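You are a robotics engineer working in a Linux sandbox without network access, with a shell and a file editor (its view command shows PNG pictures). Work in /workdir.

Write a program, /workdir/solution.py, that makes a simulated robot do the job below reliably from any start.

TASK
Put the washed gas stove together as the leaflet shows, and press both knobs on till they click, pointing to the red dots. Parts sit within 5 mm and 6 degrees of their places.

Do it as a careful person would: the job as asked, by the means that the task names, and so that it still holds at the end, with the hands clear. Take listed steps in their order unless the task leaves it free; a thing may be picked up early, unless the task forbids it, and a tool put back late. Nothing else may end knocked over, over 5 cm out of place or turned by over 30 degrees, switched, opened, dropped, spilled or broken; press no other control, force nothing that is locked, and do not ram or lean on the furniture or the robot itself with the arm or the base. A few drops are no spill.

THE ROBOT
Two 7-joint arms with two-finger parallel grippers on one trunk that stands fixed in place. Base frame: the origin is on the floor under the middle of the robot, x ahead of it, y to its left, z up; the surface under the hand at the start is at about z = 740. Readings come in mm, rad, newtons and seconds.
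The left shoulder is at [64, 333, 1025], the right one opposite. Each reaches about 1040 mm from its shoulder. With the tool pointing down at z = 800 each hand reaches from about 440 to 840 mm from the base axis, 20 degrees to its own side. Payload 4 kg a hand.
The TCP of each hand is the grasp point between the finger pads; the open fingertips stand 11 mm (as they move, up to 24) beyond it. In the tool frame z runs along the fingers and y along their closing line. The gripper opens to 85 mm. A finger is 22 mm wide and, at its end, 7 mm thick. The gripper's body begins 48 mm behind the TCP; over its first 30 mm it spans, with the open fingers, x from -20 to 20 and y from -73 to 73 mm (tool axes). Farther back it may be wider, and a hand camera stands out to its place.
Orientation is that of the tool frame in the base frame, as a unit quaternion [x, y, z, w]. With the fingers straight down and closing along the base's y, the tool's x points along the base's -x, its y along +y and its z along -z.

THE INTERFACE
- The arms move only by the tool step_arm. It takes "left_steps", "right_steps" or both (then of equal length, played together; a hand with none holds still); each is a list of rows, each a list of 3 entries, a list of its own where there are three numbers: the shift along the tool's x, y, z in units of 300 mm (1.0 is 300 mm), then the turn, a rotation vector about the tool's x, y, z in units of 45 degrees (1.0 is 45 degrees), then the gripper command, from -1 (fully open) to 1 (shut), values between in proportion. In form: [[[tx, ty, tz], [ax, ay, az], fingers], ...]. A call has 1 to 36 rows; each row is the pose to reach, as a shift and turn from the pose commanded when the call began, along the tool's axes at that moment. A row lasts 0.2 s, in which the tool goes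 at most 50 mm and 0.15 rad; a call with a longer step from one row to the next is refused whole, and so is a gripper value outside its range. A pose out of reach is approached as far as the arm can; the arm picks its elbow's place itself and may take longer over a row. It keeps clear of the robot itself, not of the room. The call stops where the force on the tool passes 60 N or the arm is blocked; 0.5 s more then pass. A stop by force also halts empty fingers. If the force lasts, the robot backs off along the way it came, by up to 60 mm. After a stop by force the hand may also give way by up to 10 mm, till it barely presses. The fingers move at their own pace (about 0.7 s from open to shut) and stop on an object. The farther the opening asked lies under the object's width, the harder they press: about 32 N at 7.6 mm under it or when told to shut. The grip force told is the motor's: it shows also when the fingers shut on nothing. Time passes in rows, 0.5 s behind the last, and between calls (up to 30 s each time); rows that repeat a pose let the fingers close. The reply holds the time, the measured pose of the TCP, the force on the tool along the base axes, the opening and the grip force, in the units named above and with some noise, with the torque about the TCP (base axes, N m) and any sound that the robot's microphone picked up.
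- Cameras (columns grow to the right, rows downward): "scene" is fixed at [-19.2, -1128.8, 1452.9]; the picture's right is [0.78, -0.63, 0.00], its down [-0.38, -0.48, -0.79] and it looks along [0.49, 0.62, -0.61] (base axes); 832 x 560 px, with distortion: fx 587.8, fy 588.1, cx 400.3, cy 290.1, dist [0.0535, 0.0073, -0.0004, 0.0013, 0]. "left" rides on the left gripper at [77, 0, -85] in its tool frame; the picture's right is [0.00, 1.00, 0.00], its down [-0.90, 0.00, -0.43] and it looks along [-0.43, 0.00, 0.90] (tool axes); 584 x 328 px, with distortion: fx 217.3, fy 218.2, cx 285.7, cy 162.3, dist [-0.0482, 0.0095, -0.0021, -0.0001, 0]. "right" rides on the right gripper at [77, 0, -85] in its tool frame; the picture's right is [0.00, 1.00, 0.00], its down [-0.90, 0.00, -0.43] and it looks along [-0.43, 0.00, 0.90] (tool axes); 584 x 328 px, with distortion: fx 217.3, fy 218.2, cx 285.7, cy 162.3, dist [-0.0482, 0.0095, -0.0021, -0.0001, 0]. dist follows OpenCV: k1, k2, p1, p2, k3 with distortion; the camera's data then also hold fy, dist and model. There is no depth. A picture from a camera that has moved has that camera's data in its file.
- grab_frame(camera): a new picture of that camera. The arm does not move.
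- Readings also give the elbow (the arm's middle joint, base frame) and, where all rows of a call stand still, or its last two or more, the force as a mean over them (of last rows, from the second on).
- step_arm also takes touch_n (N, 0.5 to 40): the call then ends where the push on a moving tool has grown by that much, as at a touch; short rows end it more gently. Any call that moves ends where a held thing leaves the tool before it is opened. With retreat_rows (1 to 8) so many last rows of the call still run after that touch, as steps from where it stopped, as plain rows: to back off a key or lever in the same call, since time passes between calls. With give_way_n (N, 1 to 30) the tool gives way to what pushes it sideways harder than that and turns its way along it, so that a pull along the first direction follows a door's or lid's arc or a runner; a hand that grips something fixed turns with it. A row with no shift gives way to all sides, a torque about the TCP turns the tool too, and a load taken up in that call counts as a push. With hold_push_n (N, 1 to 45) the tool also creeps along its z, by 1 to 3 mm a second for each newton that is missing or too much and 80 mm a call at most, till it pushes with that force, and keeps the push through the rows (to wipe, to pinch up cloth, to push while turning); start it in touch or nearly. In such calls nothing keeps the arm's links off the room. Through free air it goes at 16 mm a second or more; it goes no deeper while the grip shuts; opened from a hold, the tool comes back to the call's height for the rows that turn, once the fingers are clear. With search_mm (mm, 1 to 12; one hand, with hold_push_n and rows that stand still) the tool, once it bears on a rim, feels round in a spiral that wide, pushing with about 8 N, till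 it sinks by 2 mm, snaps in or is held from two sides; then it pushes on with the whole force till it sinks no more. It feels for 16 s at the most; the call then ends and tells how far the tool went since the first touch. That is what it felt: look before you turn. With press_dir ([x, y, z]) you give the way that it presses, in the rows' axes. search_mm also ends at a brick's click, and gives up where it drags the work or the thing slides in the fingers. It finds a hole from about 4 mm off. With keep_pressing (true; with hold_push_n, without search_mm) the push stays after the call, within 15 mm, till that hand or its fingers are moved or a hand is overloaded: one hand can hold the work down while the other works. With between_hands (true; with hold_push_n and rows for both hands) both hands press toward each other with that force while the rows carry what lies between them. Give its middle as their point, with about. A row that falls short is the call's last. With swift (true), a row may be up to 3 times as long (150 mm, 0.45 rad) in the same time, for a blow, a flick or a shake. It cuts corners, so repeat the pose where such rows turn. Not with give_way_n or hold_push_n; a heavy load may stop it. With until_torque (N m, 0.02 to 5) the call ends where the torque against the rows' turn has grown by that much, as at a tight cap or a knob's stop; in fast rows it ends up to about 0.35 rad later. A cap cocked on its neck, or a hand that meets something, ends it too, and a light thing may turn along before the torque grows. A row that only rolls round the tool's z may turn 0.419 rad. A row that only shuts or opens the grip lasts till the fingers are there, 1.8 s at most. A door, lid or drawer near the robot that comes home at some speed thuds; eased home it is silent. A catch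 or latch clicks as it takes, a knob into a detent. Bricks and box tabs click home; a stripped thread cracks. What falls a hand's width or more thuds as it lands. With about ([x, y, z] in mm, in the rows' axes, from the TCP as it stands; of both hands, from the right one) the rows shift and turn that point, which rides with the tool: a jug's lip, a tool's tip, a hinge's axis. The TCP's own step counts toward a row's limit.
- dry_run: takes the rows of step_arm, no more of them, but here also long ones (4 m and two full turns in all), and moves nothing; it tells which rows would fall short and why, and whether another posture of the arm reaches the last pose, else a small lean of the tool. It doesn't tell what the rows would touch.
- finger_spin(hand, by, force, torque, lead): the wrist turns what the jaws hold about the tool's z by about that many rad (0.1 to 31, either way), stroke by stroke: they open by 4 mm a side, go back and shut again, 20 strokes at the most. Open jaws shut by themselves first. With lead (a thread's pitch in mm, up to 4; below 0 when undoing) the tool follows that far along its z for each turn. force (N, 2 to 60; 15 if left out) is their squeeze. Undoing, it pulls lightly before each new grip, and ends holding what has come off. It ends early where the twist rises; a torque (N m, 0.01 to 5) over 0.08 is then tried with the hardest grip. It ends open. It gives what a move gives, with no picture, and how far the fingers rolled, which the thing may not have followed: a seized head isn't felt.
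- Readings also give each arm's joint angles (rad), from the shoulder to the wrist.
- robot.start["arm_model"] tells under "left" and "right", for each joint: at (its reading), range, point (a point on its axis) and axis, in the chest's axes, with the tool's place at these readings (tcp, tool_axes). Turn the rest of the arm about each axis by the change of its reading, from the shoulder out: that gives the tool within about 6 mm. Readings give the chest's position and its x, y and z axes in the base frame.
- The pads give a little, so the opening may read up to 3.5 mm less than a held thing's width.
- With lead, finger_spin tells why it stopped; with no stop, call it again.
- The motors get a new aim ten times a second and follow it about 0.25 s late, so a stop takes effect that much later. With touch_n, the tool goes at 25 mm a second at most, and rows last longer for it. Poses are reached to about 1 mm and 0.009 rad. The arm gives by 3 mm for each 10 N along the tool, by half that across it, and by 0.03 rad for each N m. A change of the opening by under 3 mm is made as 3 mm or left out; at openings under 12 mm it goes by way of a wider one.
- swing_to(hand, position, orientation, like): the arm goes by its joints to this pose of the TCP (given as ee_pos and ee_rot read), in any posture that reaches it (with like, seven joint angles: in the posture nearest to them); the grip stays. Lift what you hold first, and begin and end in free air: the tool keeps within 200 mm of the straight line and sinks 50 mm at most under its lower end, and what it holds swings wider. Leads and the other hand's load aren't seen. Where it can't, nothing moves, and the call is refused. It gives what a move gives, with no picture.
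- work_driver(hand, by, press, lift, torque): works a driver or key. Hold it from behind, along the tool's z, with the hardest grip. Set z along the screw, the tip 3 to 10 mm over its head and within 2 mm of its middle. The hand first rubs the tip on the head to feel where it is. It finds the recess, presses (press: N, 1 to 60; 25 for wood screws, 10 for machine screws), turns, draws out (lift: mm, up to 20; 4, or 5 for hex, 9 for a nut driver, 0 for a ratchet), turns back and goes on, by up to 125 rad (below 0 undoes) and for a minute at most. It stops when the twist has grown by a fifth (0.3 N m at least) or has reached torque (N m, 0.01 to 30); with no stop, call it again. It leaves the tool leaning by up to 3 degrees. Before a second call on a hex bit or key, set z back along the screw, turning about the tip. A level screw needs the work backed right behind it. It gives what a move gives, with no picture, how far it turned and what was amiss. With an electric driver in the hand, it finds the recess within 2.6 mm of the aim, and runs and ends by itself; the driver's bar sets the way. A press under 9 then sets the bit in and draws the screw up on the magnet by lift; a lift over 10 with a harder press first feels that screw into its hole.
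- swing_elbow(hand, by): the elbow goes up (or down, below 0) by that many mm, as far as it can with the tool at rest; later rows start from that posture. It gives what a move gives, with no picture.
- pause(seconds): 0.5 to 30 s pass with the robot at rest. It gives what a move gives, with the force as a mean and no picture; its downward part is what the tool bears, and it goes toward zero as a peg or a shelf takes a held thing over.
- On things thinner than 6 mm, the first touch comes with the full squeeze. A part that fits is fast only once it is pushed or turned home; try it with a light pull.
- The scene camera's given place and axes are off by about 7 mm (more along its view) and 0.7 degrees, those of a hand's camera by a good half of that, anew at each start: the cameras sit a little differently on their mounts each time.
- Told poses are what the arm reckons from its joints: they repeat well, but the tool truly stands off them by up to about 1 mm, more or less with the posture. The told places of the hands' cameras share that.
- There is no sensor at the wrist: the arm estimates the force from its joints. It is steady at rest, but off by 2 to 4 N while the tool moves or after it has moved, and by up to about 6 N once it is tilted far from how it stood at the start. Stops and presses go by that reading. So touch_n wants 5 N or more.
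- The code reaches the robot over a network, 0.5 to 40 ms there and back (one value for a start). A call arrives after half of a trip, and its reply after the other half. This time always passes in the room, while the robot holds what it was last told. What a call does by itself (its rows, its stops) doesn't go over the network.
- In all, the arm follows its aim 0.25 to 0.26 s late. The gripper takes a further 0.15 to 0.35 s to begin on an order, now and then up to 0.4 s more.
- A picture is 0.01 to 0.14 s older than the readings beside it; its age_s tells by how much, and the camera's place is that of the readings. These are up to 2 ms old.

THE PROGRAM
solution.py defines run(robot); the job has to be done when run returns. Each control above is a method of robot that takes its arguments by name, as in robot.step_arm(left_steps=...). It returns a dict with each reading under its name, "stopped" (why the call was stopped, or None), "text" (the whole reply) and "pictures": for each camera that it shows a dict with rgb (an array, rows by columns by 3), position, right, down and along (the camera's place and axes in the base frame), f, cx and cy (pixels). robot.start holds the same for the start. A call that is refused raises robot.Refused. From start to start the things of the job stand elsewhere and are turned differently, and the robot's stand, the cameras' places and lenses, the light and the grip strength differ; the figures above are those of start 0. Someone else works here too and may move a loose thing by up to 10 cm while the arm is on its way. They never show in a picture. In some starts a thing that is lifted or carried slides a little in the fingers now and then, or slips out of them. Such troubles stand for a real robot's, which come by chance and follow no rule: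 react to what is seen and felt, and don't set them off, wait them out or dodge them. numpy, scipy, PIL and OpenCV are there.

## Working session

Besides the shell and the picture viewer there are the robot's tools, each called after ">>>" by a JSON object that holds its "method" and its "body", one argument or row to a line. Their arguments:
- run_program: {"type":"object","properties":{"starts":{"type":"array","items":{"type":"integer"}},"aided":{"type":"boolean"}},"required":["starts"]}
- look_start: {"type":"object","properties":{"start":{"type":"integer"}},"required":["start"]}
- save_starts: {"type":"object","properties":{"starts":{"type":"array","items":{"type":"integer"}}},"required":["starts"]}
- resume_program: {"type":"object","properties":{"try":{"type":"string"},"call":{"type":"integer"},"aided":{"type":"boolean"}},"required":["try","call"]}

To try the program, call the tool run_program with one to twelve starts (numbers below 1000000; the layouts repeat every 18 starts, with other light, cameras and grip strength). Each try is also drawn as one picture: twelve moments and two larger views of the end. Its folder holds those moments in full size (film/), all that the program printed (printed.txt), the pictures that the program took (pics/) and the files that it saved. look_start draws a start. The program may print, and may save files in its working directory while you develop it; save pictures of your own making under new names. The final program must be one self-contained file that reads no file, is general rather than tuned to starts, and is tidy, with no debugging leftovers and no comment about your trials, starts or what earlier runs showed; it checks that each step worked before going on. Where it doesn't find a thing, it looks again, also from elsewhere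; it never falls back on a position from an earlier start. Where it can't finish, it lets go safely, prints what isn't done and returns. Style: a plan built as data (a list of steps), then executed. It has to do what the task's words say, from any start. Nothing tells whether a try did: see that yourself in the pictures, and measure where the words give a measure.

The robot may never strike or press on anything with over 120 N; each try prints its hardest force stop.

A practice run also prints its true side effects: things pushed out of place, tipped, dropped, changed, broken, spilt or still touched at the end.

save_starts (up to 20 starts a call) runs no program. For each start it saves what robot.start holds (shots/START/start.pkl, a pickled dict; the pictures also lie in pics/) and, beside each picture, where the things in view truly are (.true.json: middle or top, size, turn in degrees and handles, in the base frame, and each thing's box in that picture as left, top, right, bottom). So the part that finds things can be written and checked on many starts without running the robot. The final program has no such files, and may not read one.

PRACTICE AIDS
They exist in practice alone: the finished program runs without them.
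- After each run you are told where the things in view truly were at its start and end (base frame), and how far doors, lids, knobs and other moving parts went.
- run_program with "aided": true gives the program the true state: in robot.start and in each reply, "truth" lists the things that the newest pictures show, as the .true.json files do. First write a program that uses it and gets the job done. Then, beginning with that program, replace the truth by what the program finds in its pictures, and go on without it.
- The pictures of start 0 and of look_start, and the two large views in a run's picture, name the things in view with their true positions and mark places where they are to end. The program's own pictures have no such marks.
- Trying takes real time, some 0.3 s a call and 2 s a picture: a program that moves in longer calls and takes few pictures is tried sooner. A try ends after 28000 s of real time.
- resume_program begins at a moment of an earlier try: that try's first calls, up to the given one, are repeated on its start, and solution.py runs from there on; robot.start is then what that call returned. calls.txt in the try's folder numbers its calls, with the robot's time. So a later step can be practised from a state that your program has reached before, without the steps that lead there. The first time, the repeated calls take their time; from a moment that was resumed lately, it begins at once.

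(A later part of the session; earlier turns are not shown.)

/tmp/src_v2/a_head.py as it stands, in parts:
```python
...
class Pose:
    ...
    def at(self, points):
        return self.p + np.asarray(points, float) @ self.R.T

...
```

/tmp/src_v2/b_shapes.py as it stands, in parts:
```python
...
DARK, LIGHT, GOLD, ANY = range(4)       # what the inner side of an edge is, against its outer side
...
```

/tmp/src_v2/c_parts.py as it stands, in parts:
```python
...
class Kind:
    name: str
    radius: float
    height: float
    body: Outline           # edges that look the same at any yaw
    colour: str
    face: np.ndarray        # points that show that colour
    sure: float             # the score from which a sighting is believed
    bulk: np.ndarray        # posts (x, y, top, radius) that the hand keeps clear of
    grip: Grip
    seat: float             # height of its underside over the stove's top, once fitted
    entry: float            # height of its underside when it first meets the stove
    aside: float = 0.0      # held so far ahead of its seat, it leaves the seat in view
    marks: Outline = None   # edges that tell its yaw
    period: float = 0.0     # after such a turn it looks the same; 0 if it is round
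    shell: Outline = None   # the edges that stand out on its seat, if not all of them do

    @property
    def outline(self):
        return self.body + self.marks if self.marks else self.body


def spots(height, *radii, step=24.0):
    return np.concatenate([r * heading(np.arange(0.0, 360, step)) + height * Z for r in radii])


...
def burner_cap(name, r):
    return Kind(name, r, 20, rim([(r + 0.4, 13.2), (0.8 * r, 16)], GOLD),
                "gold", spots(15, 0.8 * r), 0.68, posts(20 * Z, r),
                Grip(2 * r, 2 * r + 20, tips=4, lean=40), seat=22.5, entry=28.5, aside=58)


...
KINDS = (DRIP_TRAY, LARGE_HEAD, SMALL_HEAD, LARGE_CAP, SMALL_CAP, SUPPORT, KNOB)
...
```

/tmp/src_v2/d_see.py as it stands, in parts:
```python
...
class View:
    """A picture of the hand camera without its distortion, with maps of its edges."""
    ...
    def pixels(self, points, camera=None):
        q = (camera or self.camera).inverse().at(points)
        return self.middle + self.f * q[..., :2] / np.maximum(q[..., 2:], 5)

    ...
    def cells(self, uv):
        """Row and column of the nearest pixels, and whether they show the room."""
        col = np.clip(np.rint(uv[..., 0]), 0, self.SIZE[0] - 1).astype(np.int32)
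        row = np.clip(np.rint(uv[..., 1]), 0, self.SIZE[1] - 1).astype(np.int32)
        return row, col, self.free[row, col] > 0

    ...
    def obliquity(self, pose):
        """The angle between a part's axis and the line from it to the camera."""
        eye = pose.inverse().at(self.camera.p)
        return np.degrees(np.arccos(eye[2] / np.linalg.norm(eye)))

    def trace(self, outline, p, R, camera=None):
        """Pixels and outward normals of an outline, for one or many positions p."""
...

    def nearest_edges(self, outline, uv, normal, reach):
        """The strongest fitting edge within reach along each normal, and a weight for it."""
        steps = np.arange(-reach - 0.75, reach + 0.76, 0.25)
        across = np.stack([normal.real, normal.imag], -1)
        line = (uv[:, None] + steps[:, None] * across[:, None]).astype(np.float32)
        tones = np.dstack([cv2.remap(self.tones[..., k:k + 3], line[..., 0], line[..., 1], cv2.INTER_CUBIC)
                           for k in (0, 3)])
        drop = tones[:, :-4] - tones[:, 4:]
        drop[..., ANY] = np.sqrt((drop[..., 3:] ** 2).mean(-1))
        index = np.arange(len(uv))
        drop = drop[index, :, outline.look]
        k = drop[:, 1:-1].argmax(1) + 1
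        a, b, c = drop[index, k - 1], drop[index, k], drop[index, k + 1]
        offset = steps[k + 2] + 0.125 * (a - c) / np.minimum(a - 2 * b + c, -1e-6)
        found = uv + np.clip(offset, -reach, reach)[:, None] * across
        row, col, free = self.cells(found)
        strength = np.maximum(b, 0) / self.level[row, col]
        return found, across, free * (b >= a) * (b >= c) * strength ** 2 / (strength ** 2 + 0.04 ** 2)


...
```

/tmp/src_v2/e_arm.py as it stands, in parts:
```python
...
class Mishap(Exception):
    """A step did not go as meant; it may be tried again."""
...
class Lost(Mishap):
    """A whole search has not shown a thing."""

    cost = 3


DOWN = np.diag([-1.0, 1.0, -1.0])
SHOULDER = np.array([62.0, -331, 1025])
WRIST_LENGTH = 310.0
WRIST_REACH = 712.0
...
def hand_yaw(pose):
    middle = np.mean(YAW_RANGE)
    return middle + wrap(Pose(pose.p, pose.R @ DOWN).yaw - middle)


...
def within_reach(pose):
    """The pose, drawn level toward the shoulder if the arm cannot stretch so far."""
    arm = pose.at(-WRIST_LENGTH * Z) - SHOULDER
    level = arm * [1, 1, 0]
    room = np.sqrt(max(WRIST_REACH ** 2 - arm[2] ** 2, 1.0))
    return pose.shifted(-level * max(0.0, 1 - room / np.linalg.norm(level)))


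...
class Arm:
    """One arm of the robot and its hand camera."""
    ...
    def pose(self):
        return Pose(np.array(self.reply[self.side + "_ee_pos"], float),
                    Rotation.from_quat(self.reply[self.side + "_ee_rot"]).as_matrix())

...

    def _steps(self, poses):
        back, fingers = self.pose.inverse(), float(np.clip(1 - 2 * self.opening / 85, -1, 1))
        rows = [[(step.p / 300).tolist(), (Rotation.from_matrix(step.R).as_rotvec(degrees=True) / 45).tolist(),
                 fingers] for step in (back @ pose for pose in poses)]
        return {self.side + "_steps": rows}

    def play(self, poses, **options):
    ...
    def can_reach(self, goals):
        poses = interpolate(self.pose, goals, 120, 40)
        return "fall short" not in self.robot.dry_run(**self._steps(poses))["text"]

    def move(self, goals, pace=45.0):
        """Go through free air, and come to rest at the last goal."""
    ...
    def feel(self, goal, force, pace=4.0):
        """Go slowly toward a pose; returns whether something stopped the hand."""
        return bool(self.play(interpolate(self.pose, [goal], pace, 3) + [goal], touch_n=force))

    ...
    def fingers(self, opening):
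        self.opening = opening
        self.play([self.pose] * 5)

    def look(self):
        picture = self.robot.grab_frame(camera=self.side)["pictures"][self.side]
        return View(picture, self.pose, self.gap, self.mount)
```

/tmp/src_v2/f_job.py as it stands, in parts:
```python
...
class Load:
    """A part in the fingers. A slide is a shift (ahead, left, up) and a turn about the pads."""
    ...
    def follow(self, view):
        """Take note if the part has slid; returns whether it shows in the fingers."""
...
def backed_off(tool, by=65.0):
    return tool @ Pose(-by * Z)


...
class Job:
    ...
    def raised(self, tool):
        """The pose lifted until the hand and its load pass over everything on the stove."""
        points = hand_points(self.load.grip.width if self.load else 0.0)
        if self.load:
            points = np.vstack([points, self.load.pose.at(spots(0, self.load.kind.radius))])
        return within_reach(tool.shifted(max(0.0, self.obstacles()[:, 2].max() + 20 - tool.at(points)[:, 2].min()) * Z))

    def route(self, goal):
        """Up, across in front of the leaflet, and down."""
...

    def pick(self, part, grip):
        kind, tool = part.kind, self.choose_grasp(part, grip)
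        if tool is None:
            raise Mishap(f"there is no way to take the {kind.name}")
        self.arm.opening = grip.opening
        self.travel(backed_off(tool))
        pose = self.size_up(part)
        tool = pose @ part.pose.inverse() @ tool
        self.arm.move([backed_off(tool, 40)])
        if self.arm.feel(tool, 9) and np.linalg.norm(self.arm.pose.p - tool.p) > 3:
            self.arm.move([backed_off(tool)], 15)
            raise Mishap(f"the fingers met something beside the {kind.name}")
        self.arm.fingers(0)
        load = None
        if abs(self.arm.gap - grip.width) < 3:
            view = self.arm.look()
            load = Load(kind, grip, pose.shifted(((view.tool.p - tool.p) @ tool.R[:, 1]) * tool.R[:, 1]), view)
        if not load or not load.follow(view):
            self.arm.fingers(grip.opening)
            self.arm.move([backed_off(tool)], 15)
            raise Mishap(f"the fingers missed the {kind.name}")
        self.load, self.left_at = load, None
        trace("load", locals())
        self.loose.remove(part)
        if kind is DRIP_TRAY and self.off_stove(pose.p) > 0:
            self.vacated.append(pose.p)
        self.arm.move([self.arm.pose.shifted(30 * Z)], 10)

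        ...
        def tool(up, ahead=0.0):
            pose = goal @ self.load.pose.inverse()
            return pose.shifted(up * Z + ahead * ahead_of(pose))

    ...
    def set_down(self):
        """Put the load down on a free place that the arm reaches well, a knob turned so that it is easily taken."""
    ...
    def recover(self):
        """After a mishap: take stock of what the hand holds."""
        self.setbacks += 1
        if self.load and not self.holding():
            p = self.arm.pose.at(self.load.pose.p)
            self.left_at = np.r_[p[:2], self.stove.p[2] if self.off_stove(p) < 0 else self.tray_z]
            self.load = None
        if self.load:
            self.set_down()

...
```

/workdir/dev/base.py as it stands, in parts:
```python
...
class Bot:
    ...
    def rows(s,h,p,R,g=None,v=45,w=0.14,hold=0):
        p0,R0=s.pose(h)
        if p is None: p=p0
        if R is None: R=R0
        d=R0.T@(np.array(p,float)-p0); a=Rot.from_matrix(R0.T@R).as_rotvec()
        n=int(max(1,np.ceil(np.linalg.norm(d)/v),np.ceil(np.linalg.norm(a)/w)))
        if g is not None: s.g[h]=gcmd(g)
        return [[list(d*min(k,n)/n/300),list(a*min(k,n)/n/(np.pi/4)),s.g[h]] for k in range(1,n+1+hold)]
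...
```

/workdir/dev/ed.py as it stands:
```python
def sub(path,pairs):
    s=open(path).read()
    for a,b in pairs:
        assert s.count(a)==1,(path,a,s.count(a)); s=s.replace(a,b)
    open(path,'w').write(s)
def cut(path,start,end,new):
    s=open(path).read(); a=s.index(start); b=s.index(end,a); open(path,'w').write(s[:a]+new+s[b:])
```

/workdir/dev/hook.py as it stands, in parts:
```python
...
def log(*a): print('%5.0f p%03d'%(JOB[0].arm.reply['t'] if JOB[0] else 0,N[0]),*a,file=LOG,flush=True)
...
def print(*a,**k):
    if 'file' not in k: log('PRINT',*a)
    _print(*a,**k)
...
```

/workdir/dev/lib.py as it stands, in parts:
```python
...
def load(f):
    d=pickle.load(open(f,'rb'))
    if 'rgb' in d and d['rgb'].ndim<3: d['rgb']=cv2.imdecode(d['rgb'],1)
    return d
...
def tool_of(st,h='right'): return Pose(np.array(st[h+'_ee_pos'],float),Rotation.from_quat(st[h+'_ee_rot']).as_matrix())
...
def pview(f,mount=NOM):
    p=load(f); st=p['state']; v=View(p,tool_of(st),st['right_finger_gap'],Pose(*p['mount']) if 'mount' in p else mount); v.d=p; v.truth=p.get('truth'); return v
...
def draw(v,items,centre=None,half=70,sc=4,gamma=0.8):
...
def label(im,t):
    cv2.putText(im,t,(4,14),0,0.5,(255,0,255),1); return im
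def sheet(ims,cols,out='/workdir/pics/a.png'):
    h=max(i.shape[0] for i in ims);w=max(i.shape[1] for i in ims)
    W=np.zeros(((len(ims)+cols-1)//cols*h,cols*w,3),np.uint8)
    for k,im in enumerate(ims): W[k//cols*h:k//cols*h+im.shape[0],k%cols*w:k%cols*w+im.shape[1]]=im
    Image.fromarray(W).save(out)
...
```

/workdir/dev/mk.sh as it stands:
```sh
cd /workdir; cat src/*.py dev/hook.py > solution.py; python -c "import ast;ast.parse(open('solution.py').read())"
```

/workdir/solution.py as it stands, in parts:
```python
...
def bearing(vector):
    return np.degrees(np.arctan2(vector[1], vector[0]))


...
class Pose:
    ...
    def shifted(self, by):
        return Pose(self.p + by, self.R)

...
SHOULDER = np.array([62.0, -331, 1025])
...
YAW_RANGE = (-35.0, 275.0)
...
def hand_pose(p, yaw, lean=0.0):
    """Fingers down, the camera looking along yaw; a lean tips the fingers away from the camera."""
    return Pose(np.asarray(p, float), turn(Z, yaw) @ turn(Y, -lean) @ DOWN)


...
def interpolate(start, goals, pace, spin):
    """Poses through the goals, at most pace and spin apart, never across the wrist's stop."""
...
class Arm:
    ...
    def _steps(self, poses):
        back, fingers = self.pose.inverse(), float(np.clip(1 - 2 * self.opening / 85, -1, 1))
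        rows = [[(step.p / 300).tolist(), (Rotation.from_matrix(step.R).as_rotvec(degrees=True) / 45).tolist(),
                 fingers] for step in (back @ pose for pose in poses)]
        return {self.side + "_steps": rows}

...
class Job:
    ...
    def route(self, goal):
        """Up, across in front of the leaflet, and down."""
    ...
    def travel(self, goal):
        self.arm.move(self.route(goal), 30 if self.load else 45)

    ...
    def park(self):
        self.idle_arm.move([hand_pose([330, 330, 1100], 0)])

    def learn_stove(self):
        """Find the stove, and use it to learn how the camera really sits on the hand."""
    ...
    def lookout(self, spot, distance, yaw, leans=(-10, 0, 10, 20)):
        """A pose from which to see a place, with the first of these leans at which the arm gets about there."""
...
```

View /workdir/pics/a.png

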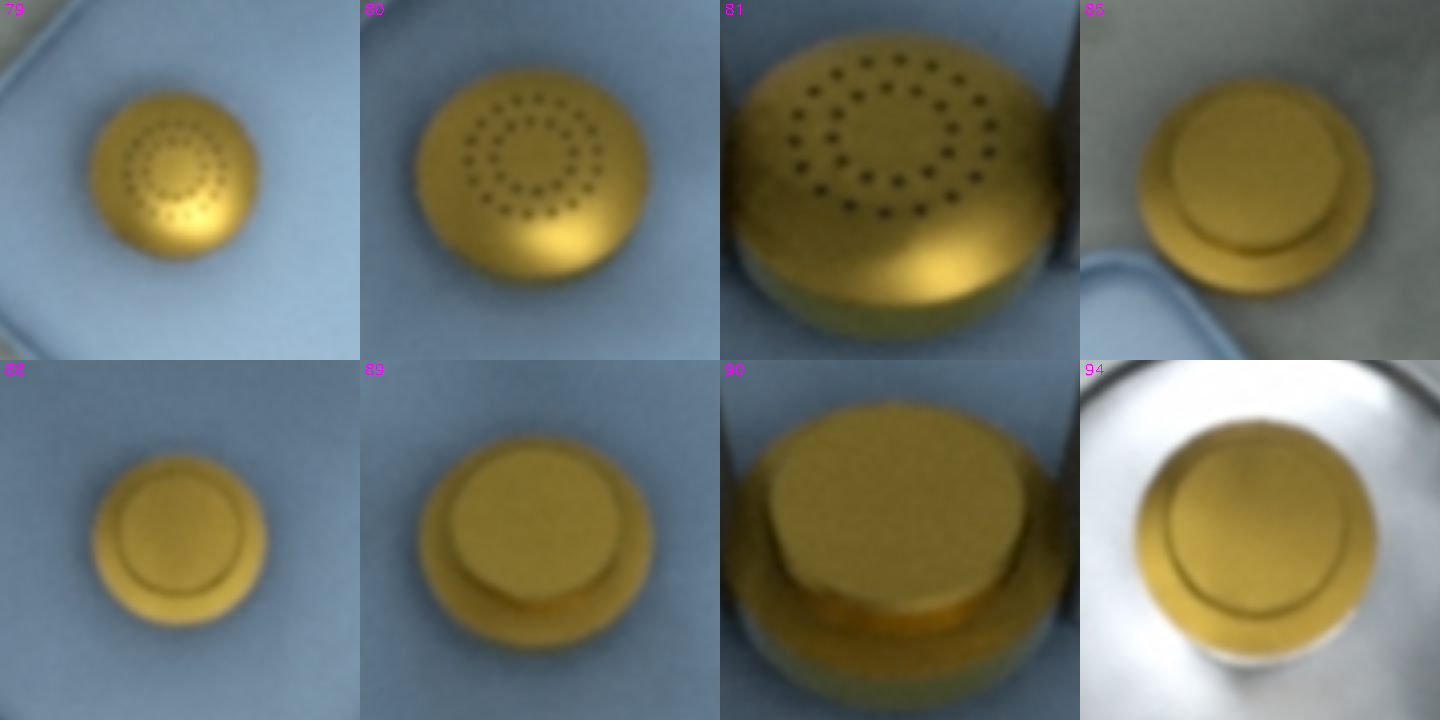

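```bash
cd /workdir && grep -n -A30 "DROP small burner head" runs/032_start8/log.txt | cut -c1-210; python - <<'E'
import pickle,glob,numpy as np
exec(open('/workdir/dev/lib.py').read())
fs=sorted(glob.glob('runs/032_start8/p[0-9]*.pkl'))
for f in fs[50:75]:
    d=pickle.load(open(f,'rb')); st=d['state']; T=tool_of(st)
    print(f[-8:],d['by'][1],T.p,round(hand_yaw(T)),round(Pose(T.p,T.R@DOWN).slant),np.array(st.get('right_joint angles')))
E
```

```text
64:  424 p056 DROP small burner head 10 at [477.6 -85.9 897.4] thud
65-  426 p056 PRINT fit the small burner head on the right: dropped
66-  439 p059 round small burner head [477.3 -86.  743.7] [] []
67-  474 p060 over [ 447.8 -811.1  743.7] ['knob 0.93 [ 523. -879.  744.]', 'large burner cap 0.92 [ 315. -929.  744.]', 'pan support 0.70 [ 469. -754.  743.]']
68-  480 p061 over [441.8  28.9 743.7] ['small burner cap 0.97 [395. 107. 744.]', 'knob 0.87 [609. 112. 743.]', 'pan support 0.81 [588. -22. 743.]']
69-  488 p062 over [ 449.  -991.1  743.7] ['knob 0.91 [ 523. -878.  743.]', 'pan support 0.79 [ 469. -753.  743.]']
70-  497 p063 over [440.5 208.8 743.7] ['small burner cap 0.98 [395. 108. 743.]', 'knob 0.92 [611. 112. 743.]']
71-  504 p064 over [ 446.6 -651.1  743.7] ['pan support 0.79 [ 470. -755.  743.]']
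72-  508 p065 over [ 442.9 -131.1  743.7] ['pan support 0.80 [587. -22. 743.]', 'knob 0.80 [609. 111. 744.]', 'small burner cap 0.77 [394. 107. 744.]']
73-  525 p069 round small burner head [ 400.6 -506.5  814.2] [] []
74-  568 p072 round small burner head [ 427.4 -761.3  743.7] [] []
75-  602 p074 round small burner head [ 398.9 -276.5  814.2] [] []
76-  640 p076 round small burner head [422.1 -21.3 743.7] [] []
77-  640 p076 PRINT fit the small burner head on the right: the small burner head is not to be seen
78-  651 p076 PRINT Not done: fit the small burner head on the right; fit the large burner cap on the left; fit the small burner cap on the right; fit the pan support on the left; fit the pan support on the rig
p051.pkl place [ 469.8 -254.4  872.4] 16 1 [ 0.81  0.6   0.93  1.9  -0.61  0.94 -2.45]
p052.pkl place [ 424.2 -266.4  862.8] 16 0 [ 0.84  0.54  0.95  2.05 -0.59  0.85 -2.41]
p053.pkl fit [ 453.8 -258.1  916.1] 15 0 [ 0.88  0.51  1.01  1.88 -0.5   1.03 -2.53]
p054.pkl look_over [510.8 121.2 891.5] 45 10 [ 0.94  1.15  0.71  0.51 -0.6   1.76 -2.96]
p055.pkl pick [505.3 111.9 842.7] 45 0 [ 1.08  1.01  0.73  1.06 -0.63  1.28 -2.78]
p056.pkl fit [505.6 112.9 778.4] 45 0 [ 1.08  1.09  0.7   1.11 -0.67  1.16 -2.76]
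p057.pkl look_round [501.6 -77.  912.8] 201 12 [ 0.55  0.73  0.1   1.24 -0.09  1.38 -0.08]
p058.pkl look_round [ 491.4 -108.4  913.2] 121 12 [ 0.57  0.58  0.36  1.56 -0.44  1.14 -1.08]
p059.pkl look_round [ 457.3 -102.8  912.7] 40 12 [ 1.06  0.44  0.79  1.92 -0.56  0.77 -2.42]
p060.pkl look_over [ 449.3 -809.1  981.8] 90 10 [-0.52  0.74  0.67  1.09 -0.36  1.28 -0.47]
p061.pkl look_over [440.4  30.5 980.8] 90 10 [ 1.13  0.7   0.61  1.17 -0.23  1.48 -2.15]
p062.pkl look_over [ 334.4 -846.9  950.3] 90 20 [-1.01  1.08  0.68  0.5  -0.69  2.   -0.28]
p063.pkl look_over [440.3 170.2 977.3] 90 0 [ 1.05  0.85  0.36  0.8  -0.27  1.53 -2.36]
p064.pkl look_over [ 445.9 -649.4  981.5] 90 10 [-0.18  0.48  0.65  1.54 -0.17  1.09 -0.74]
p065.pkl look_over [ 443.5 -128.4  981.8] 90 10 [ 0.92  0.44  0.5   1.57 -0.05  1.26 -2.01]
p066.pkl look_round [ 419.2 -488.7  937.3] 222 12 [-0.25  0.39  0.04  1.77  0.18  1.1   0.94]
p067.pkl look_round [ 422.  -522.4  937.9] 143 12 [-0.3   0.5   0.33  1.6  -0.17  1.28  0.01]
p068.pkl look_round [ 388.9 -530.   938.1] 63 12 [-0.26  0.37  0.62  1.87 -0.46  1.1  -0.96]
p069.pkl look_round [ 375.9 -498.9  938. ] -17 12 [ 0.3   0.16  0.96  2.17 -0.32  0.7  -2.58]
p070.pkl look_round [ 439.1 -783.6  912.1] 120 12 [-0.81  0.96  0.24  0.77 -0.21  1.63 -0.07]
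p071.pkl look_round [ 408.  -778.4  913.5] 40 12 [-0.79  0.76  0.46  1.24 -0.54  1.3  -1.12]
p072.pkl look_round [ 405.5 -746.1  913.2] -35 12 [-0.4   0.64  0.84  1.63 -0.7   0.96 -2.29]
p073.pkl look_round [ 403.4 -302.8  937.6] 99 12 [ 0.07  0.26  0.21  1.98 -0.3   1.   -1.1 ]
p074.pkl look_round [ 374.3 -284.8  938.1] 19 12 [ 0.36  0.03  0.29  2.25 -0.1   0.67 -2.81]
p075.pkl look_round [438.2 -40.9 912.7] 131 12 [ 0.48  0.55 -0.07  1.59 -0.2   1.05 -1.29]
```

```bash
cd /workdir && OMP_NUM_THREADS=1 python - <<'E'
exec(open('dev/lib.py').read())
d='runs/032_start8/'
ims=[]
for n in (57,58,59,65,75,76):
    v=pview(d+'p%03d.pkl'%n); ims.append(label(draw(v,[],[526,-100,765],half=60,sc=3.5),str(n)))
sheet(ims,3)
E
cat dev/ev4.py
```

```text
# find_askew on the logged rounds: ev4.py RUN[,RUN] [start:pic ...]
exec(open('/workdir/dev/lib.py').read())
import re
from multiprocessing import Pool
KN={k.name:k for k in KINDS}
def rounds(runs):
    for run in runs.split(','):
        for d in sorted(glob.glob(f'/workdir/runs/{run}_start*')):
            for l in open(d+'/log.txt'):
                m=re.match(r'\s*\d+ p(\d+) round ([a-z ]+) \[([^\]]*)\]',l)
                if m: yield d,int(m[1]),m[2],np.array(m[3].split(),float)
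def views_of(d,i): return [pview(f'{d}/p{k:03d}.pkl') for k in range(i-3,i+1)]
def levels_of(v,spot):
    st=Pose(*v.d['stove']); off=(np.abs(st.inverse().at(spot)[:2]-STOVE_MIDDLE)-STOVE_HALF).max()
    return [np.r_[spot[:2],z] for z,near in ((744,off>-100),(st.p[2]+8,off<100)) if near]
def truth_of(vs,kind,spot):
    T=[t for v in vs for t in v.truth if TN.get(t['name']) is kind]
    T=[t for t in T if t['tilt']>2] or T
    return min(T,key=lambda t:apart(np.array(t['centre']),spot))
def one(a):
    d,i,name,spot=a; kind=KN[name]; vs=views_of(d,i); t0=time.time()
    F=distinct(find_askew(vs,kind,levels_of(vs[0],spot),150)); t=truth_of(vs,kind,spot); c=np.array(t['centre'])
    F.sort(key=lambda s:np.linalg.norm(s.pose.at(kind.height/2*Z)-c))
    txt='%s:%d %s tilt %d off %.0f %.0fs '%(d[14:].replace('start',''),i,name.replace('burner ',''),t['tilt'],apart(c,spot),time.time()-t0)+' | '.join('%.2f err %s slant %.0f'%(s.score,(c-s.pose.at(kind.height/2*Z)).round(1),s.pose.slant) for s in F)
    ims=[]
    for v in vs:
        half=int(kind.radius*1.6/v.grain(c)); ims.append(label(draw(v,[(kind.outline,s.pose) for s in F[:1]],c,half,100/half,0.7),'%d'%i+(' %.0f %.2f'%(v.obliquity(F[0].pose),Sighting(kind,F[0].pose,v).score) if F else '')))
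    return txt,ims
if __name__=='__main__':
    A=[a for a in rounds(sys.argv[1]) if len(sys.argv)<3 or '%s:%d'%(a[0].split('start')[1],a[1]) in sys.argv[2:]]
    ims=[]
    for txt,im in Pool(2).map(one,A,1): print(txt); ims+=im
    sheet(ims,8)
```

View /workdir/pics/a.png

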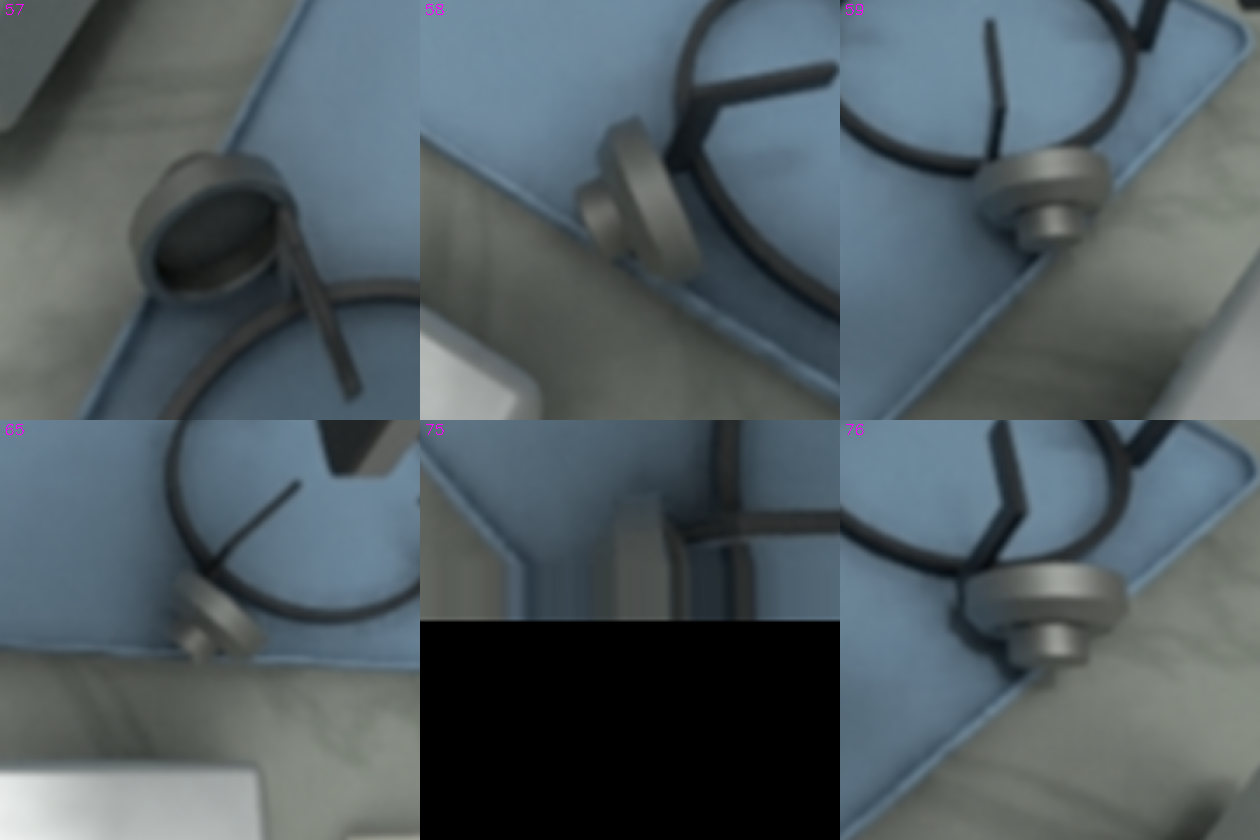

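```bash
cd /workdir && sh dev/mk.sh && cat >> solution.py <<'E'

def run(robot):
    job=Job(robot); JOB[0]=job; job.park(); job.learn_stove(); arm=job.arm
    def q(): return np.array(arm.reply['right_joint angles']).round(2).tolist()
    def dry(goal):
        t=robot.dry_run(**arm._steps(interpolate(arm.pose,job.route(goal),120,40)))['text']
        t2=robot.dry_run(**arm._steps(interpolate(arm.pose,job.route(goal),120,14)[:36]))['text']
        log('dry',goal.p,round(hand_yaw(goal)),t[:420],'|||',t2[:100])
        return 'fall short' not in t
    arm.opening=85
    for frm,spot in ((hand_pose([477,-86,897],45),[477.,-86,744]),(hand_pose([405,-746,913],-35,12),[399.,-276,814])):
        job.travel(frm); log('at',q()); spot=np.array(spot)
        target=np.r_[spot[:2],max(spot[2],job.stove.p[2]-25)]
        for yaw in np.clip(bearing(spot-SHOULDER)+np.array([250,170,90,10]),*YAW_RANGE):
            goal=job.lookout(target,225,yaw,(12,0,-12))
            if dry(goal): job.travel(goal); log('went',q())
E
```

```text
(no output)
```

>>> {"method": "run_program", "body": {
  "starts": [8]
}}

```text
start 8: the program ran to its end; ended at 57 s after 39 calls; force stops 0; side effects: none; picture: runs/033_start8/film.png
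truly, at the start (base frame, mm): gas stove middle [400.0, -401.0, 784.0], turned -90.0 degrees; drip tray middle [288.0, -794.0, 750.0], turned -28.0 degrees; large burner head middle [421.0, -904.0, 757.0], turned -28.0 degrees; large brass burner cap middle [313.0, -927.0, 754.0], turned -28.0 degrees; pan support middle [469.0, -754.0, 770.0], turned -28.0 degrees; drip tray middle [403.0, -27.0, 750.0], turned -48.0 degrees; small burner head middle [506.0, 113.0, 757.0], turned -48.0 degrees; small brass burner cap middle [396.0, 109.0, 754.0], turned -48.0 degrees; pan support middle [589.0, -22.0, 770.0], turned -48.0 degrees; stove knob middle [523.0, -878.0, 756.0], turned -48.0 degrees; stove knob middle [611.0, 112.0, 756.0], turned -118.0 degrees; light blue tray middle [506.0, 27.0, 745.0], turned -93.0 degrees; leaflet middle [678.0, -397.0, 873.0], turned -91.0 degrees
truly, at the end (base frame, mm): gas stove middle [400.0, -401.0, 784.0], turned -90.0 degrees; drip tray middle [288.0, -794.0, 750.0], turned -28.0 degrees; large burner head middle [421.0, -904.0, 757.0], turned -28.0 degrees; pan support middle [469.0, -754.0, 770.0], turned -28.0 degrees; drip tray middle [403.0, -27.0, 750.0], turned -48.0 degrees; small burner head middle [506.0, 113.0, 757.0], turned -48.0 degrees; small brass burner cap middle [396.0, 109.0, 754.0], turned -48.0 degrees; pan support middle [589.0, -22.0, 770.0], turned -48.0 degrees; stove knob middle [523.0, -878.0, 756.0], turned -48.0 degrees; stove knob middle [611.0, 112.0, 756.0], turned -118.0 degrees; leaflet middle [678.0, -397.0, 873.0], turned -91.0 degrees; blue glass cloth middle [331.0, 277.0, 760.0], its own corners [[372.0, 215.0, 753.0], [301.0, 253.0, 741.0], [293.0, 318.0, 741.0], [387.0,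 290.0, 757.0]], 21% lying open; red dishcloth middle [479.0, 288.0, 757.0], its own corners [[489.0, 296.0, 741.0], [453.0, 258.0, 741.0], [463.0, 356.0, 755.0], [538.0, 328.0, 741.0]], 21% lying open; light blue tray middle [506.0, 27.0, 745.0], turned -93.0 degrees
```

```bash
cd /workdir && cp dev/solution_v2.py solution.py; cat runs/033_start8/log.txt
```

```text
   25 p007 stove [ 424.7 -391.3  814.2] 0.3 [ 7.1 -3.9  4. ] [-4.   1.1 -2.4]
   31 p007 at [0.96, 0.62, 0.68, 1.63, -0.44, 1.05, -2.5]
   31 p007 dry [474.7 -59.9 912.9] 275 right hand would fall short: row 5, 6 (row 5: joint 6, 7 at its end (1 is at the shoulder); short by 3.0 mm and 1.798 rad; another posture of the arm reaches the last pose) ||| right hand would fall short: row 14, 15, 16, 17 (row 14: joint 6, 7 at its end (1 is at the shoulder
   31 p007 dry [501.6 -76.8 912.9] 201 every row is in reach ||| every row is in reach
   37 p007 went [0.48, 0.74, -0.03, 1.23, -0.01, 1.38, -0.15]
   37 p007 dry [ 490.3 -108.6  912.9] 121 every row is in reach ||| every row is in reach
   41 p007 went [0.48, 0.57, 0.23, 1.56, -0.37, 1.11, -1.14]
   41 p007 dry [ 457.1 -103.1  912.9] 41 every row is in reach ||| every row is in reach
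   44 p007 went [0.95, 0.41, 0.63, 1.92, -0.46, 0.73, -2.5]
   48 p007 at [-0.34, 0.67, 0.95, 1.63, -0.77, 1.01, -2.23]
   48 p007 dry [ 403.9 -250.2  937.7] 259 right hand would fall short: row 5, 6, 7, 8 (row 5: joint 6, 7 at its end (1 is at the shoulder); short by 23.0 mm and 2.059 rad; another posture of the arm reaches the last pose) ||| right hand would fall short: row 14, 15, 16, 17, 18, 19, 20, 21, 22 (row 14: joint 6, 7 at its end (
   48 p007 dry [ 425.2 -276.3  937.7] 179 right hand would fall short: row 6 (row 6: joint 6, 7 at its end (1 is at the shoulder); short by 29.0 mm and 1.937 rad; another posture of the arm reaches the last pose) ||| right hand would fall short: row 14, 15, 16 (row 14: joint 6, 7 at its end (1 is at the shoulder); s
   48 p007 dry [ 403.2 -301.9  937.7] 99 every row is in reach ||| every row is in reach
   53 p007 went [0.17, 0.26, 0.34, 1.98, -0.33, 1.01, -1.07]
   53 p007 dry [ 374.2 -284.7  937.7] 19 every row is in reach ||| every row is in reach
   57 p007 went [0.48, 0.03, 0.41, 2.26, -0.12, 0.65, -2.79]
```

```bash
cd /workdir && cat dev/ed.py && python - <<'E'
exec(open('dev/ed.py').read())
sub('src/e_arm.py',[('''        rows = [[(step.p / 300).tolist(), (Rotation.from_matrix(step.R).as_rotvec(degrees=True) / 45).tolist(),
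                 fingers] for step in (back @ pose for pose in poses)]
        return {self.side + "_steps": rows}
''','''        rows, last = [], np.zeros(3)
        for step in (back @ pose for pose in poses):
            spin = Rotation.from_matrix(step.R).as_rotvec(degrees=True)
            past_half_turn = np.linalg.norm(spin - last) > 180
            last = spin * (1 - 360 / np.linalg.norm(spin)) if past_half_turn else spin
            rows.append([(step.p / 300).tolist(), (last / 45).tolist(), fingers])
        return {self.side + "_steps": rows}
''')])
E
sh dev/mk.sh && cat >> solution.py <<'E'

def run(robot):
    job=Job(robot); JOB[0]=job; arm=job.arm
    def q(): return np.array(arm.reply['right_joint angles']).round(2).tolist()
    log(arm.pose.p,q())
    arm.move([arm.pose.shifted((1120-arm.pose.p[2])*Z)]); log(arm.pose.p,q())
    goal=hand_pose([420,-480,1120],0)
    try:
        arm.reply=robot.swing_to(hand='right',position=goal.p.tolist(),orientation=Rotation.from_matrix(goal.R).as_quat().tolist(),like=[0.27,0.3,0.9,1.57,-0.23,1.39,-2.5])
        log(arm.reply['text'][:600]); log(arm.pose.p,q())
    except robot.Refused as e: log('refused',e)
    for g in (hand_pose([515,-862,950],20),hand_pose([477,-86,950],45)):
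        arm.move([g]); log(arm.pose.p,q())
    for y in (200,240,275):
        log(y,arm.can_reach([hand_pose([477,-86,950],y,12)]))
    arm.move([hand_pose([477,-86,950],275,12)]); log(arm.pose.p,q()); log(arm.can_reach([hand_pose([477,-86,950],-35,12)]))
E
```

```text
def sub(path,pairs):
    s=open(path).read()
    for a,b in pairs:
        assert s.count(a)==1,(path,a,s.count(a)); s=s.replace(a,b)
    open(path,'w').write(s)
def cut(path,start,end,new):
    s=open(path).read(); a=s.index(start); b=s.index(end,a); open(path,'w').write(s[:a]+new+s[b:])
```

>>> {"method": "resume_program", "body": {
  "try": "032_start3",
  "call": 574
}}

```text
start 3: the program ran to its end; ended at 1238 s after 11 calls; force stops 0; side effects: none; picture: runs/034_start3/film.png
truly, at the start (base frame, mm): gas stove middle [400.0, -351.0, 784.0], turned -90.0 degrees; drip tray middle [327.0, -698.0, 750.0], turned -49.0 degrees; large burner head middle [411.0, -850.0, 757.0], turned -49.0 degrees; large brass burner cap middle [302.0, -832.0, 754.0], turned -49.0 degrees; pan support middle [510.0, -727.0, 770.0], turned -49.0 degrees; drip tray middle [351.0, 6.0, 750.0], turned -43.0 degrees; small burner head middle [441.0, 154.0, 757.0], turned -43.0 degrees; small brass burner cap middle [331.0, 141.0, 754.0], turned -43.0 degrees; pan support middle [535.0, 27.0, 770.0], turned -43.0 degrees; stove knob middle [515.0, -863.0, 756.0], turned -69.0 degrees; stove knob middle [546.0, 163.0, 756.0], turned -113.0 degrees; blue tray middle [422.0, -765.0, 745.0], turned -94.0 degrees; light blue tray middle [449.0, 70.0, 745.0], turned -88.0 degrees; leaflet middle [698.0, -349.0, 873.0], turned -89.0 degrees
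truly, at the end (base frame, mm): gas stove middle [400.0, -350.0, 784.0], turned -90.0 degrees; drip tray middle [425.0, -466.0, 821.0], turned -50.0 degrees; large burner head middle [424.0, -215.0, 830.0], turned -68.0 degrees; large brass burner cap middle [424.0, -215.0, 847.0], turned -6.0 degrees; pan support middle [425.0, -466.0, 841.0], turned -45.0 degrees; drip tray middle [425.0, -214.0, 821.0], turned -36.0 degrees; small burner head middle [424.0, -466.0, 830.0], turned -7.0 degrees; small brass burner cap middle [424.0, -467.0, 847.0], turned -46.0 degrees; pan support middle [425.0, -214.0, 841.0], turned -45.0 degrees; stove knob middle [515.0, -863.0, 756.0], turned -69.0 degrees; stove knob middle [302.0, -296.0, 829.0], turned -90.0 degrees; light blue tray middle [449.0, 70.0, 745.0], turned -88.0 degrees; blue glass cloth middle [331.0, 327.0, 760.0], its own corners [[372.0, 265.0, 753.0], [301.0, 303.0, 741.0], [293.0, 368.0, 741.0], [387.0, 340.0, 757.0]], 21% lying open; leaflet middle [698.0, -349.0, 873.0], turned -89.0 degrees; red dishcloth middle [479.0, 338.0, 757.0], its own corners [[489.0, 346.0, 741.0], [453.0, 308.0, 741.0], [463.0, 406.0, 755.0], [538.0, 378.0, 741.0]], 21% lying open
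```

```bash
cd /workdir && cp dev/solution_v2.py solution.py; cat runs/034_start3/log.txt
```

```text
 1210 p000 [ 332.7 -296.3  915.9] [-1.93, -0.61, -1.48, 2.19, -0.68, 1.12, -2.34]
 1212 p000 [ 332.5 -295.9 1119.9] [-1.66, -0.49, -1.07, 1.68, -0.43, 1.7, -2.55]
 1218 p000 t: 1218.2
left_ee_pos: [329.6, 329.8, 1099.5]
left_ee_rot: [0.0, 1.0, 0.0, 0.0]
left_force: [1.2, 0.7, -1.2]
left_torque: [0.02, 0.39, 0.02]
left_finger_gap: 85.1
left_grasp_force: 0.0
left_joint angles: [0.529, -0.129, 0.459, 1.794, 0.058, 1.464, 3.061]
left_elbow: [18.9, 360.9, 1442.2]
right_ee_pos: [419.8, -479.7, 1119.5]
right_ee_rot: [0.001, 1.0, 0.0, 0.002]
right_force: [-0.7, -0.3, 2.0]
right_torque: [0.07, -0.2, 0.02]
right_finger_gap: 24.0
right_grasp_force: 0.1
right_joint angles: [0.3, 0.22, 0.904, 1.447, -0.175, 1.555, -2.546]
right_elbow: [154.9, -309.0, 1434.1]
chest position: [-
 1218 p000 [ 419.8 -479.7 1119.5] [0.3, 0.22, 0.9, 1.45, -0.18, 1.56, -2.55]
 1223 p000 [ 514.  -861.1  949.1] [-0.85, 1.22, 0.82, 0.04, -0.8, 1.89, -1.91]
 1230 p000 [477.7 -86.6 950.5] [1.08, 0.61, 0.92, 1.55, -0.51, 1.23, -2.44]
 1230 p000 200 True
 1230 p000 240 True
 1230 p000 275 True
 1238 p000 [476.9 -85.5 950.6] [0.62, 0.56, -0.03, 1.42, 0.19, 1.27, 0.94]
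 1238 p000 False
```

```bash
cd /workdir && cat > dev/holes.py <<'E'
exec(open('/workdir/dev/lib.py').read())
from multiprocessing import Pool
KN={k.name:k for k in KINDS}
def stat(v,kind,pose):
    grey=v.tones[...,LIGHT]
    dips=cv2.morphologyEx(grey,cv2.MORPH_BLACKHAT,np.ones((7,7),np.uint8))/v.level
    row,col,free=v.cells(v.pixels(pose.at(spots(19,*(kind.radius*np.linspace(0.2,0.55,8)),step=6))))
    return np.percentile(dips[row,col],[90,95])
def one(d):
    out=[]
    for f in sorted(glob.glob(d+'/p[0-9]*.pkl')):
        p=pickle.load(open(f,'rb'))
        if not p.get('load') or 'cap' not in p['load'][0]: continue
        v=pview(f); kind=KN[p['load'][0]]; pose=v.tool@Pose(*p['load'][2])
        out.append((*stat(v,kind,pose),f[5:],kind.name[:5],round(v.obliquity(pose)),round(v.gap)))
    return out
if __name__=='__main__':
    R=sum(Pool(2).map(one,sorted(glob.glob('runs/02[0-9]_*')+glob.glob('runs/03[02]_*')),1),[])
    R.sort(key=lambda r:r[1]); print(len(R))
    for r in R[:30]: print('%.3f %.3f'%r[:2],*r[2:])
    print(np.percentile([r[1] for r in R],[10,50,90]))
E
OMP_NUM_THREADS=1 python dev/holes.py 2>&1 | tail -35
```

```text
242
0.023 0.026 032_start13/p092.pkl small 36 48
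0.022 0.027 032_start13/p091.pkl small 36 48
0.023 0.028 032_start13/p093.pkl small 36 48
0.026 0.030 032_start13/p087.pkl small 29 47
0.007 0.102 021_start1/p064.pkl large 2 59
0.010 0.107 021_start1/p065.pkl large 2 59
0.054 0.110 029_start167/p043.pkl large 34 58
0.062 0.111 024_start44/p045.pkl large 36 58
0.046 0.113 030_start201/p043.pkl large 35 58
0.059 0.113 030_start211/p041.pkl large 35 59
0.057 0.114 030_start206/p043.pkl large 36 58
0.052 0.116 030_start201/p041.pkl large 35 58
0.057 0.117 022_start2/p168.pkl large 37 58
0.058 0.119 030_start211/p042.pkl large 35 59
0.065 0.119 030_start204/p041.pkl large 37 58
0.063 0.120 032_start3/p091.pkl large 35 59
0.049 0.120 022_start2/p149.pkl large 44 58
0.049 0.120 022_start2/p160.pkl large 37 59
0.056 0.121 024_start47/p042.pkl large 36 59
0.048 0.123 030_start201/p042.pkl large 35 58
0.053 0.123 029_start161/p043.pkl large 37 58
0.043 0.123 030_start203/p042.pkl large 35 58
0.059 0.124 024_start47/p041.pkl large 36 59
0.058 0.125 029_start161/p042.pkl large 37 58
0.066 0.126 029_start128/p045.pkl large 33 58
0.056 0.126 022_start2/p161.pkl large 37 59
0.058 0.127 022_start2/p177.pkl large 37 58
0.045 0.128 022_start2/p159.pkl large 37 59
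0.010 0.130 021_start1/p063.pkl large 2 59
0.070 0.130 030_start204/p042.pkl large 37 58
[0.13 0.22 0.54]
```

```bash
cd /workdir && python - <<'E'
exec(open('dev/ed.py').read())
sub('src/d_see.py',[('''    def nearest_edges(self, outline, uv, normal, reach):
''','''    def shows_holes(self, points):
        """Whether small dark spots lie among these points."""
        dips = cv2.morphologyEx(self.tones[..., LIGHT], cv2.MORPH_BLACKHAT, np.ones((7, 7), np.uint8)) / self.level
        row, col, _ = self.cells(self.pixels(points))
        return np.percentile(dips[row, col], 96) > 0.055

    def nearest_edges(self, outline, uv, normal, reach):
''')])
sub('src/c_parts.py',[('''    shell: Outline = None   # the edges that stand out on its seat, if not all of them do
''','''    shell: Outline = None   # the edges that stand out on its seat, if not all of them do
    holes: np.ndarray = None    # points among the small holes that only its upper side has
'''),('''seat=22.5, entry=28.5, aside=58)''','''seat=22.5, entry=28.5, aside=58,
                holes=spots(19, *np.linspace(0.2 * r, 0.55 * r, 8), step=6))''')])
sub('src/e_arm.py',[('''    def _steps(self, poses):
''','''    def unwind(self):
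        """Take up the first posture again, high over the counter, if the shoulder has turned over."""
        joints = self.side + "_joint angles"
        if self.reply[joints][1] < -0.25:
            self.move([within_reach(self.pose.shifted((HOME.p[2] - self.pose.p[2]) * Z))])
            self.reply = self.robot.swing_to(hand=self.side, position=HOME.p.tolist(),
                                             orientation=Rotation.from_matrix(HOME.R).as_quat().tolist(),
                                             like=list(self.robot.start[joints]))

    def _steps(self, poses):
'''),('''SHOULDER = np.array([62.0, -331, 1025])
''','''HOME = Pose(np.array([420.0, -480, 1120]), DOWN)
SHOULDER = np.array([62.0, -331, 1025])
''')])
cut('src/f_job.py','''        if self.arm.feel(tool, 9) and np''','''        trace("load", locals())
        self.loose.remove''','''        try:
            self.load, self.left_at = self.grasp(kind, grip, pose, tool), None
        except Mishap:
            self.arm.fingers(grip.opening)
            self.arm.move([backed_off(tool)], 15)
            raise
''')
sub('src/f_job.py',[('''        trace("load", locals())
        self.loose.remove''','''        self.loose.remove'''),
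('''    def pick(self, part, grip):
''','''    def grasp(self, kind, grip, pose, tool):
        """Go down round a part and shut the fingers; returns the load."""
        if self.arm.feel(tool, 9) and np.linalg.norm(self.arm.pose.p - tool.p) > 3:
            raise Mishap(f"the fingers met something beside the {kind.name}")
        self.arm.fingers(0)
        view = self.arm.look()
        load = Load(kind, grip, pose.shifted(((view.tool.p - tool.p) @ tool.R[:, 1]) * tool.R[:, 1]), view)
        if abs(self.arm.gap - grip.width) >= 3 or not load.follow(view):
            raise Mishap(f"the fingers missed the {kind.name}")
        if kind.holes is not None and not view.shows_holes((view.tool @ load.pose).at(kind.holes)):
            raise Lost(f"the {kind.name} lies upside down")
        return load

    def pick(self, part, grip):
'''),
('''        """After a mishap: take stock of what the hand holds."""''','''        """After a mishap: take stock of what the hand holds, empty it and set the arm straight."""'''),
('''        if self.load:
            self.set_down()

    def withdraw''','''        if self.load:
            self.set_down()
        self.arm.unwind()

    def withdraw''')])
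sub('src/e_arm.py',[('''    """A whole search has not shown a thing."""''','''    """A thing is not to be found, or not in a state to be used."""''')])
E
sed -n '/def grasp(self/,/def holding/p' src/f_job.py
cat >> dev/hook.py <<'E'
_sh=View.shows_holes
def _holes(self,points):
    dips=cv2.morphologyEx(self.tones[...,LIGHT],cv2.MORPH_BLACKHAT,np.ones((7,7),np.uint8))/self.level
    row,col,_=self.cells(self.pixels(points)); log(' holes %.3f'%np.percentile(dips[row,col],96)); return _sh(self,points)
View.shows_holes=_holes
_uw=Arm.unwind
def _unwind(self):
    q=self.reply['right_joint angles']; _uw(self)
    if q[1]<-0.25: log('UNWIND',q,self.reply['right_joint angles'])
Arm.unwind=_unwind
E
sh dev/mk.sh && cat dev/drop.py >> solution.py
```

```text
    def grasp(self, kind, grip, pose, tool):
        """Go down round a part and shut the fingers; returns the load."""
        if self.arm.feel(tool, 9) and np.linalg.norm(self.arm.pose.p - tool.p) > 3:
            raise Mishap(f"the fingers met something beside the {kind.name}")
        self.arm.fingers(0)
        view = self.arm.look()
        load = Load(kind, grip, pose.shifted(((view.tool.p - tool.p) @ tool.R[:, 1]) * tool.R[:, 1]), view)
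        if abs(self.arm.gap - grip.width) >= 3 or not load.follow(view):
            raise Mishap(f"the fingers missed the {kind.name}")
        if kind.holes is not None and not view.shows_holes((view.tool @ load.pose).at(kind.holes)):
            raise Lost(f"the {kind.name} lies upside down")
        return load

    def pick(self, part, grip):
        kind, tool = part.kind, self.choose_grasp(part, grip)
        if tool is None:
            raise Mishap(f"there is no way to take the {kind.name}")
        self.arm.opening = grip.opening
        self.travel(backed_off(tool))
        pose = self.size_up(part)
        tool = pose @ part.pose.inverse() @ tool
        self.arm.move([backed_off(tool, 40)])
        try:
            self.load, self.left_at = self.grasp(kind, grip, pose, tool), None
        except Mishap:
            self.arm.fingers(grip.opening)
            self.arm.move([backed_off(tool)], 15)
            raise
        self.loose.remove(part)
        if kind is DRIP_TRAY and self.off_stove(pose.p) > 0:
            self.vacated.append(pose.p)
        self.arm.move([self.arm.pose.shifted(30 * Z)], 10)

    def holding(self):
```

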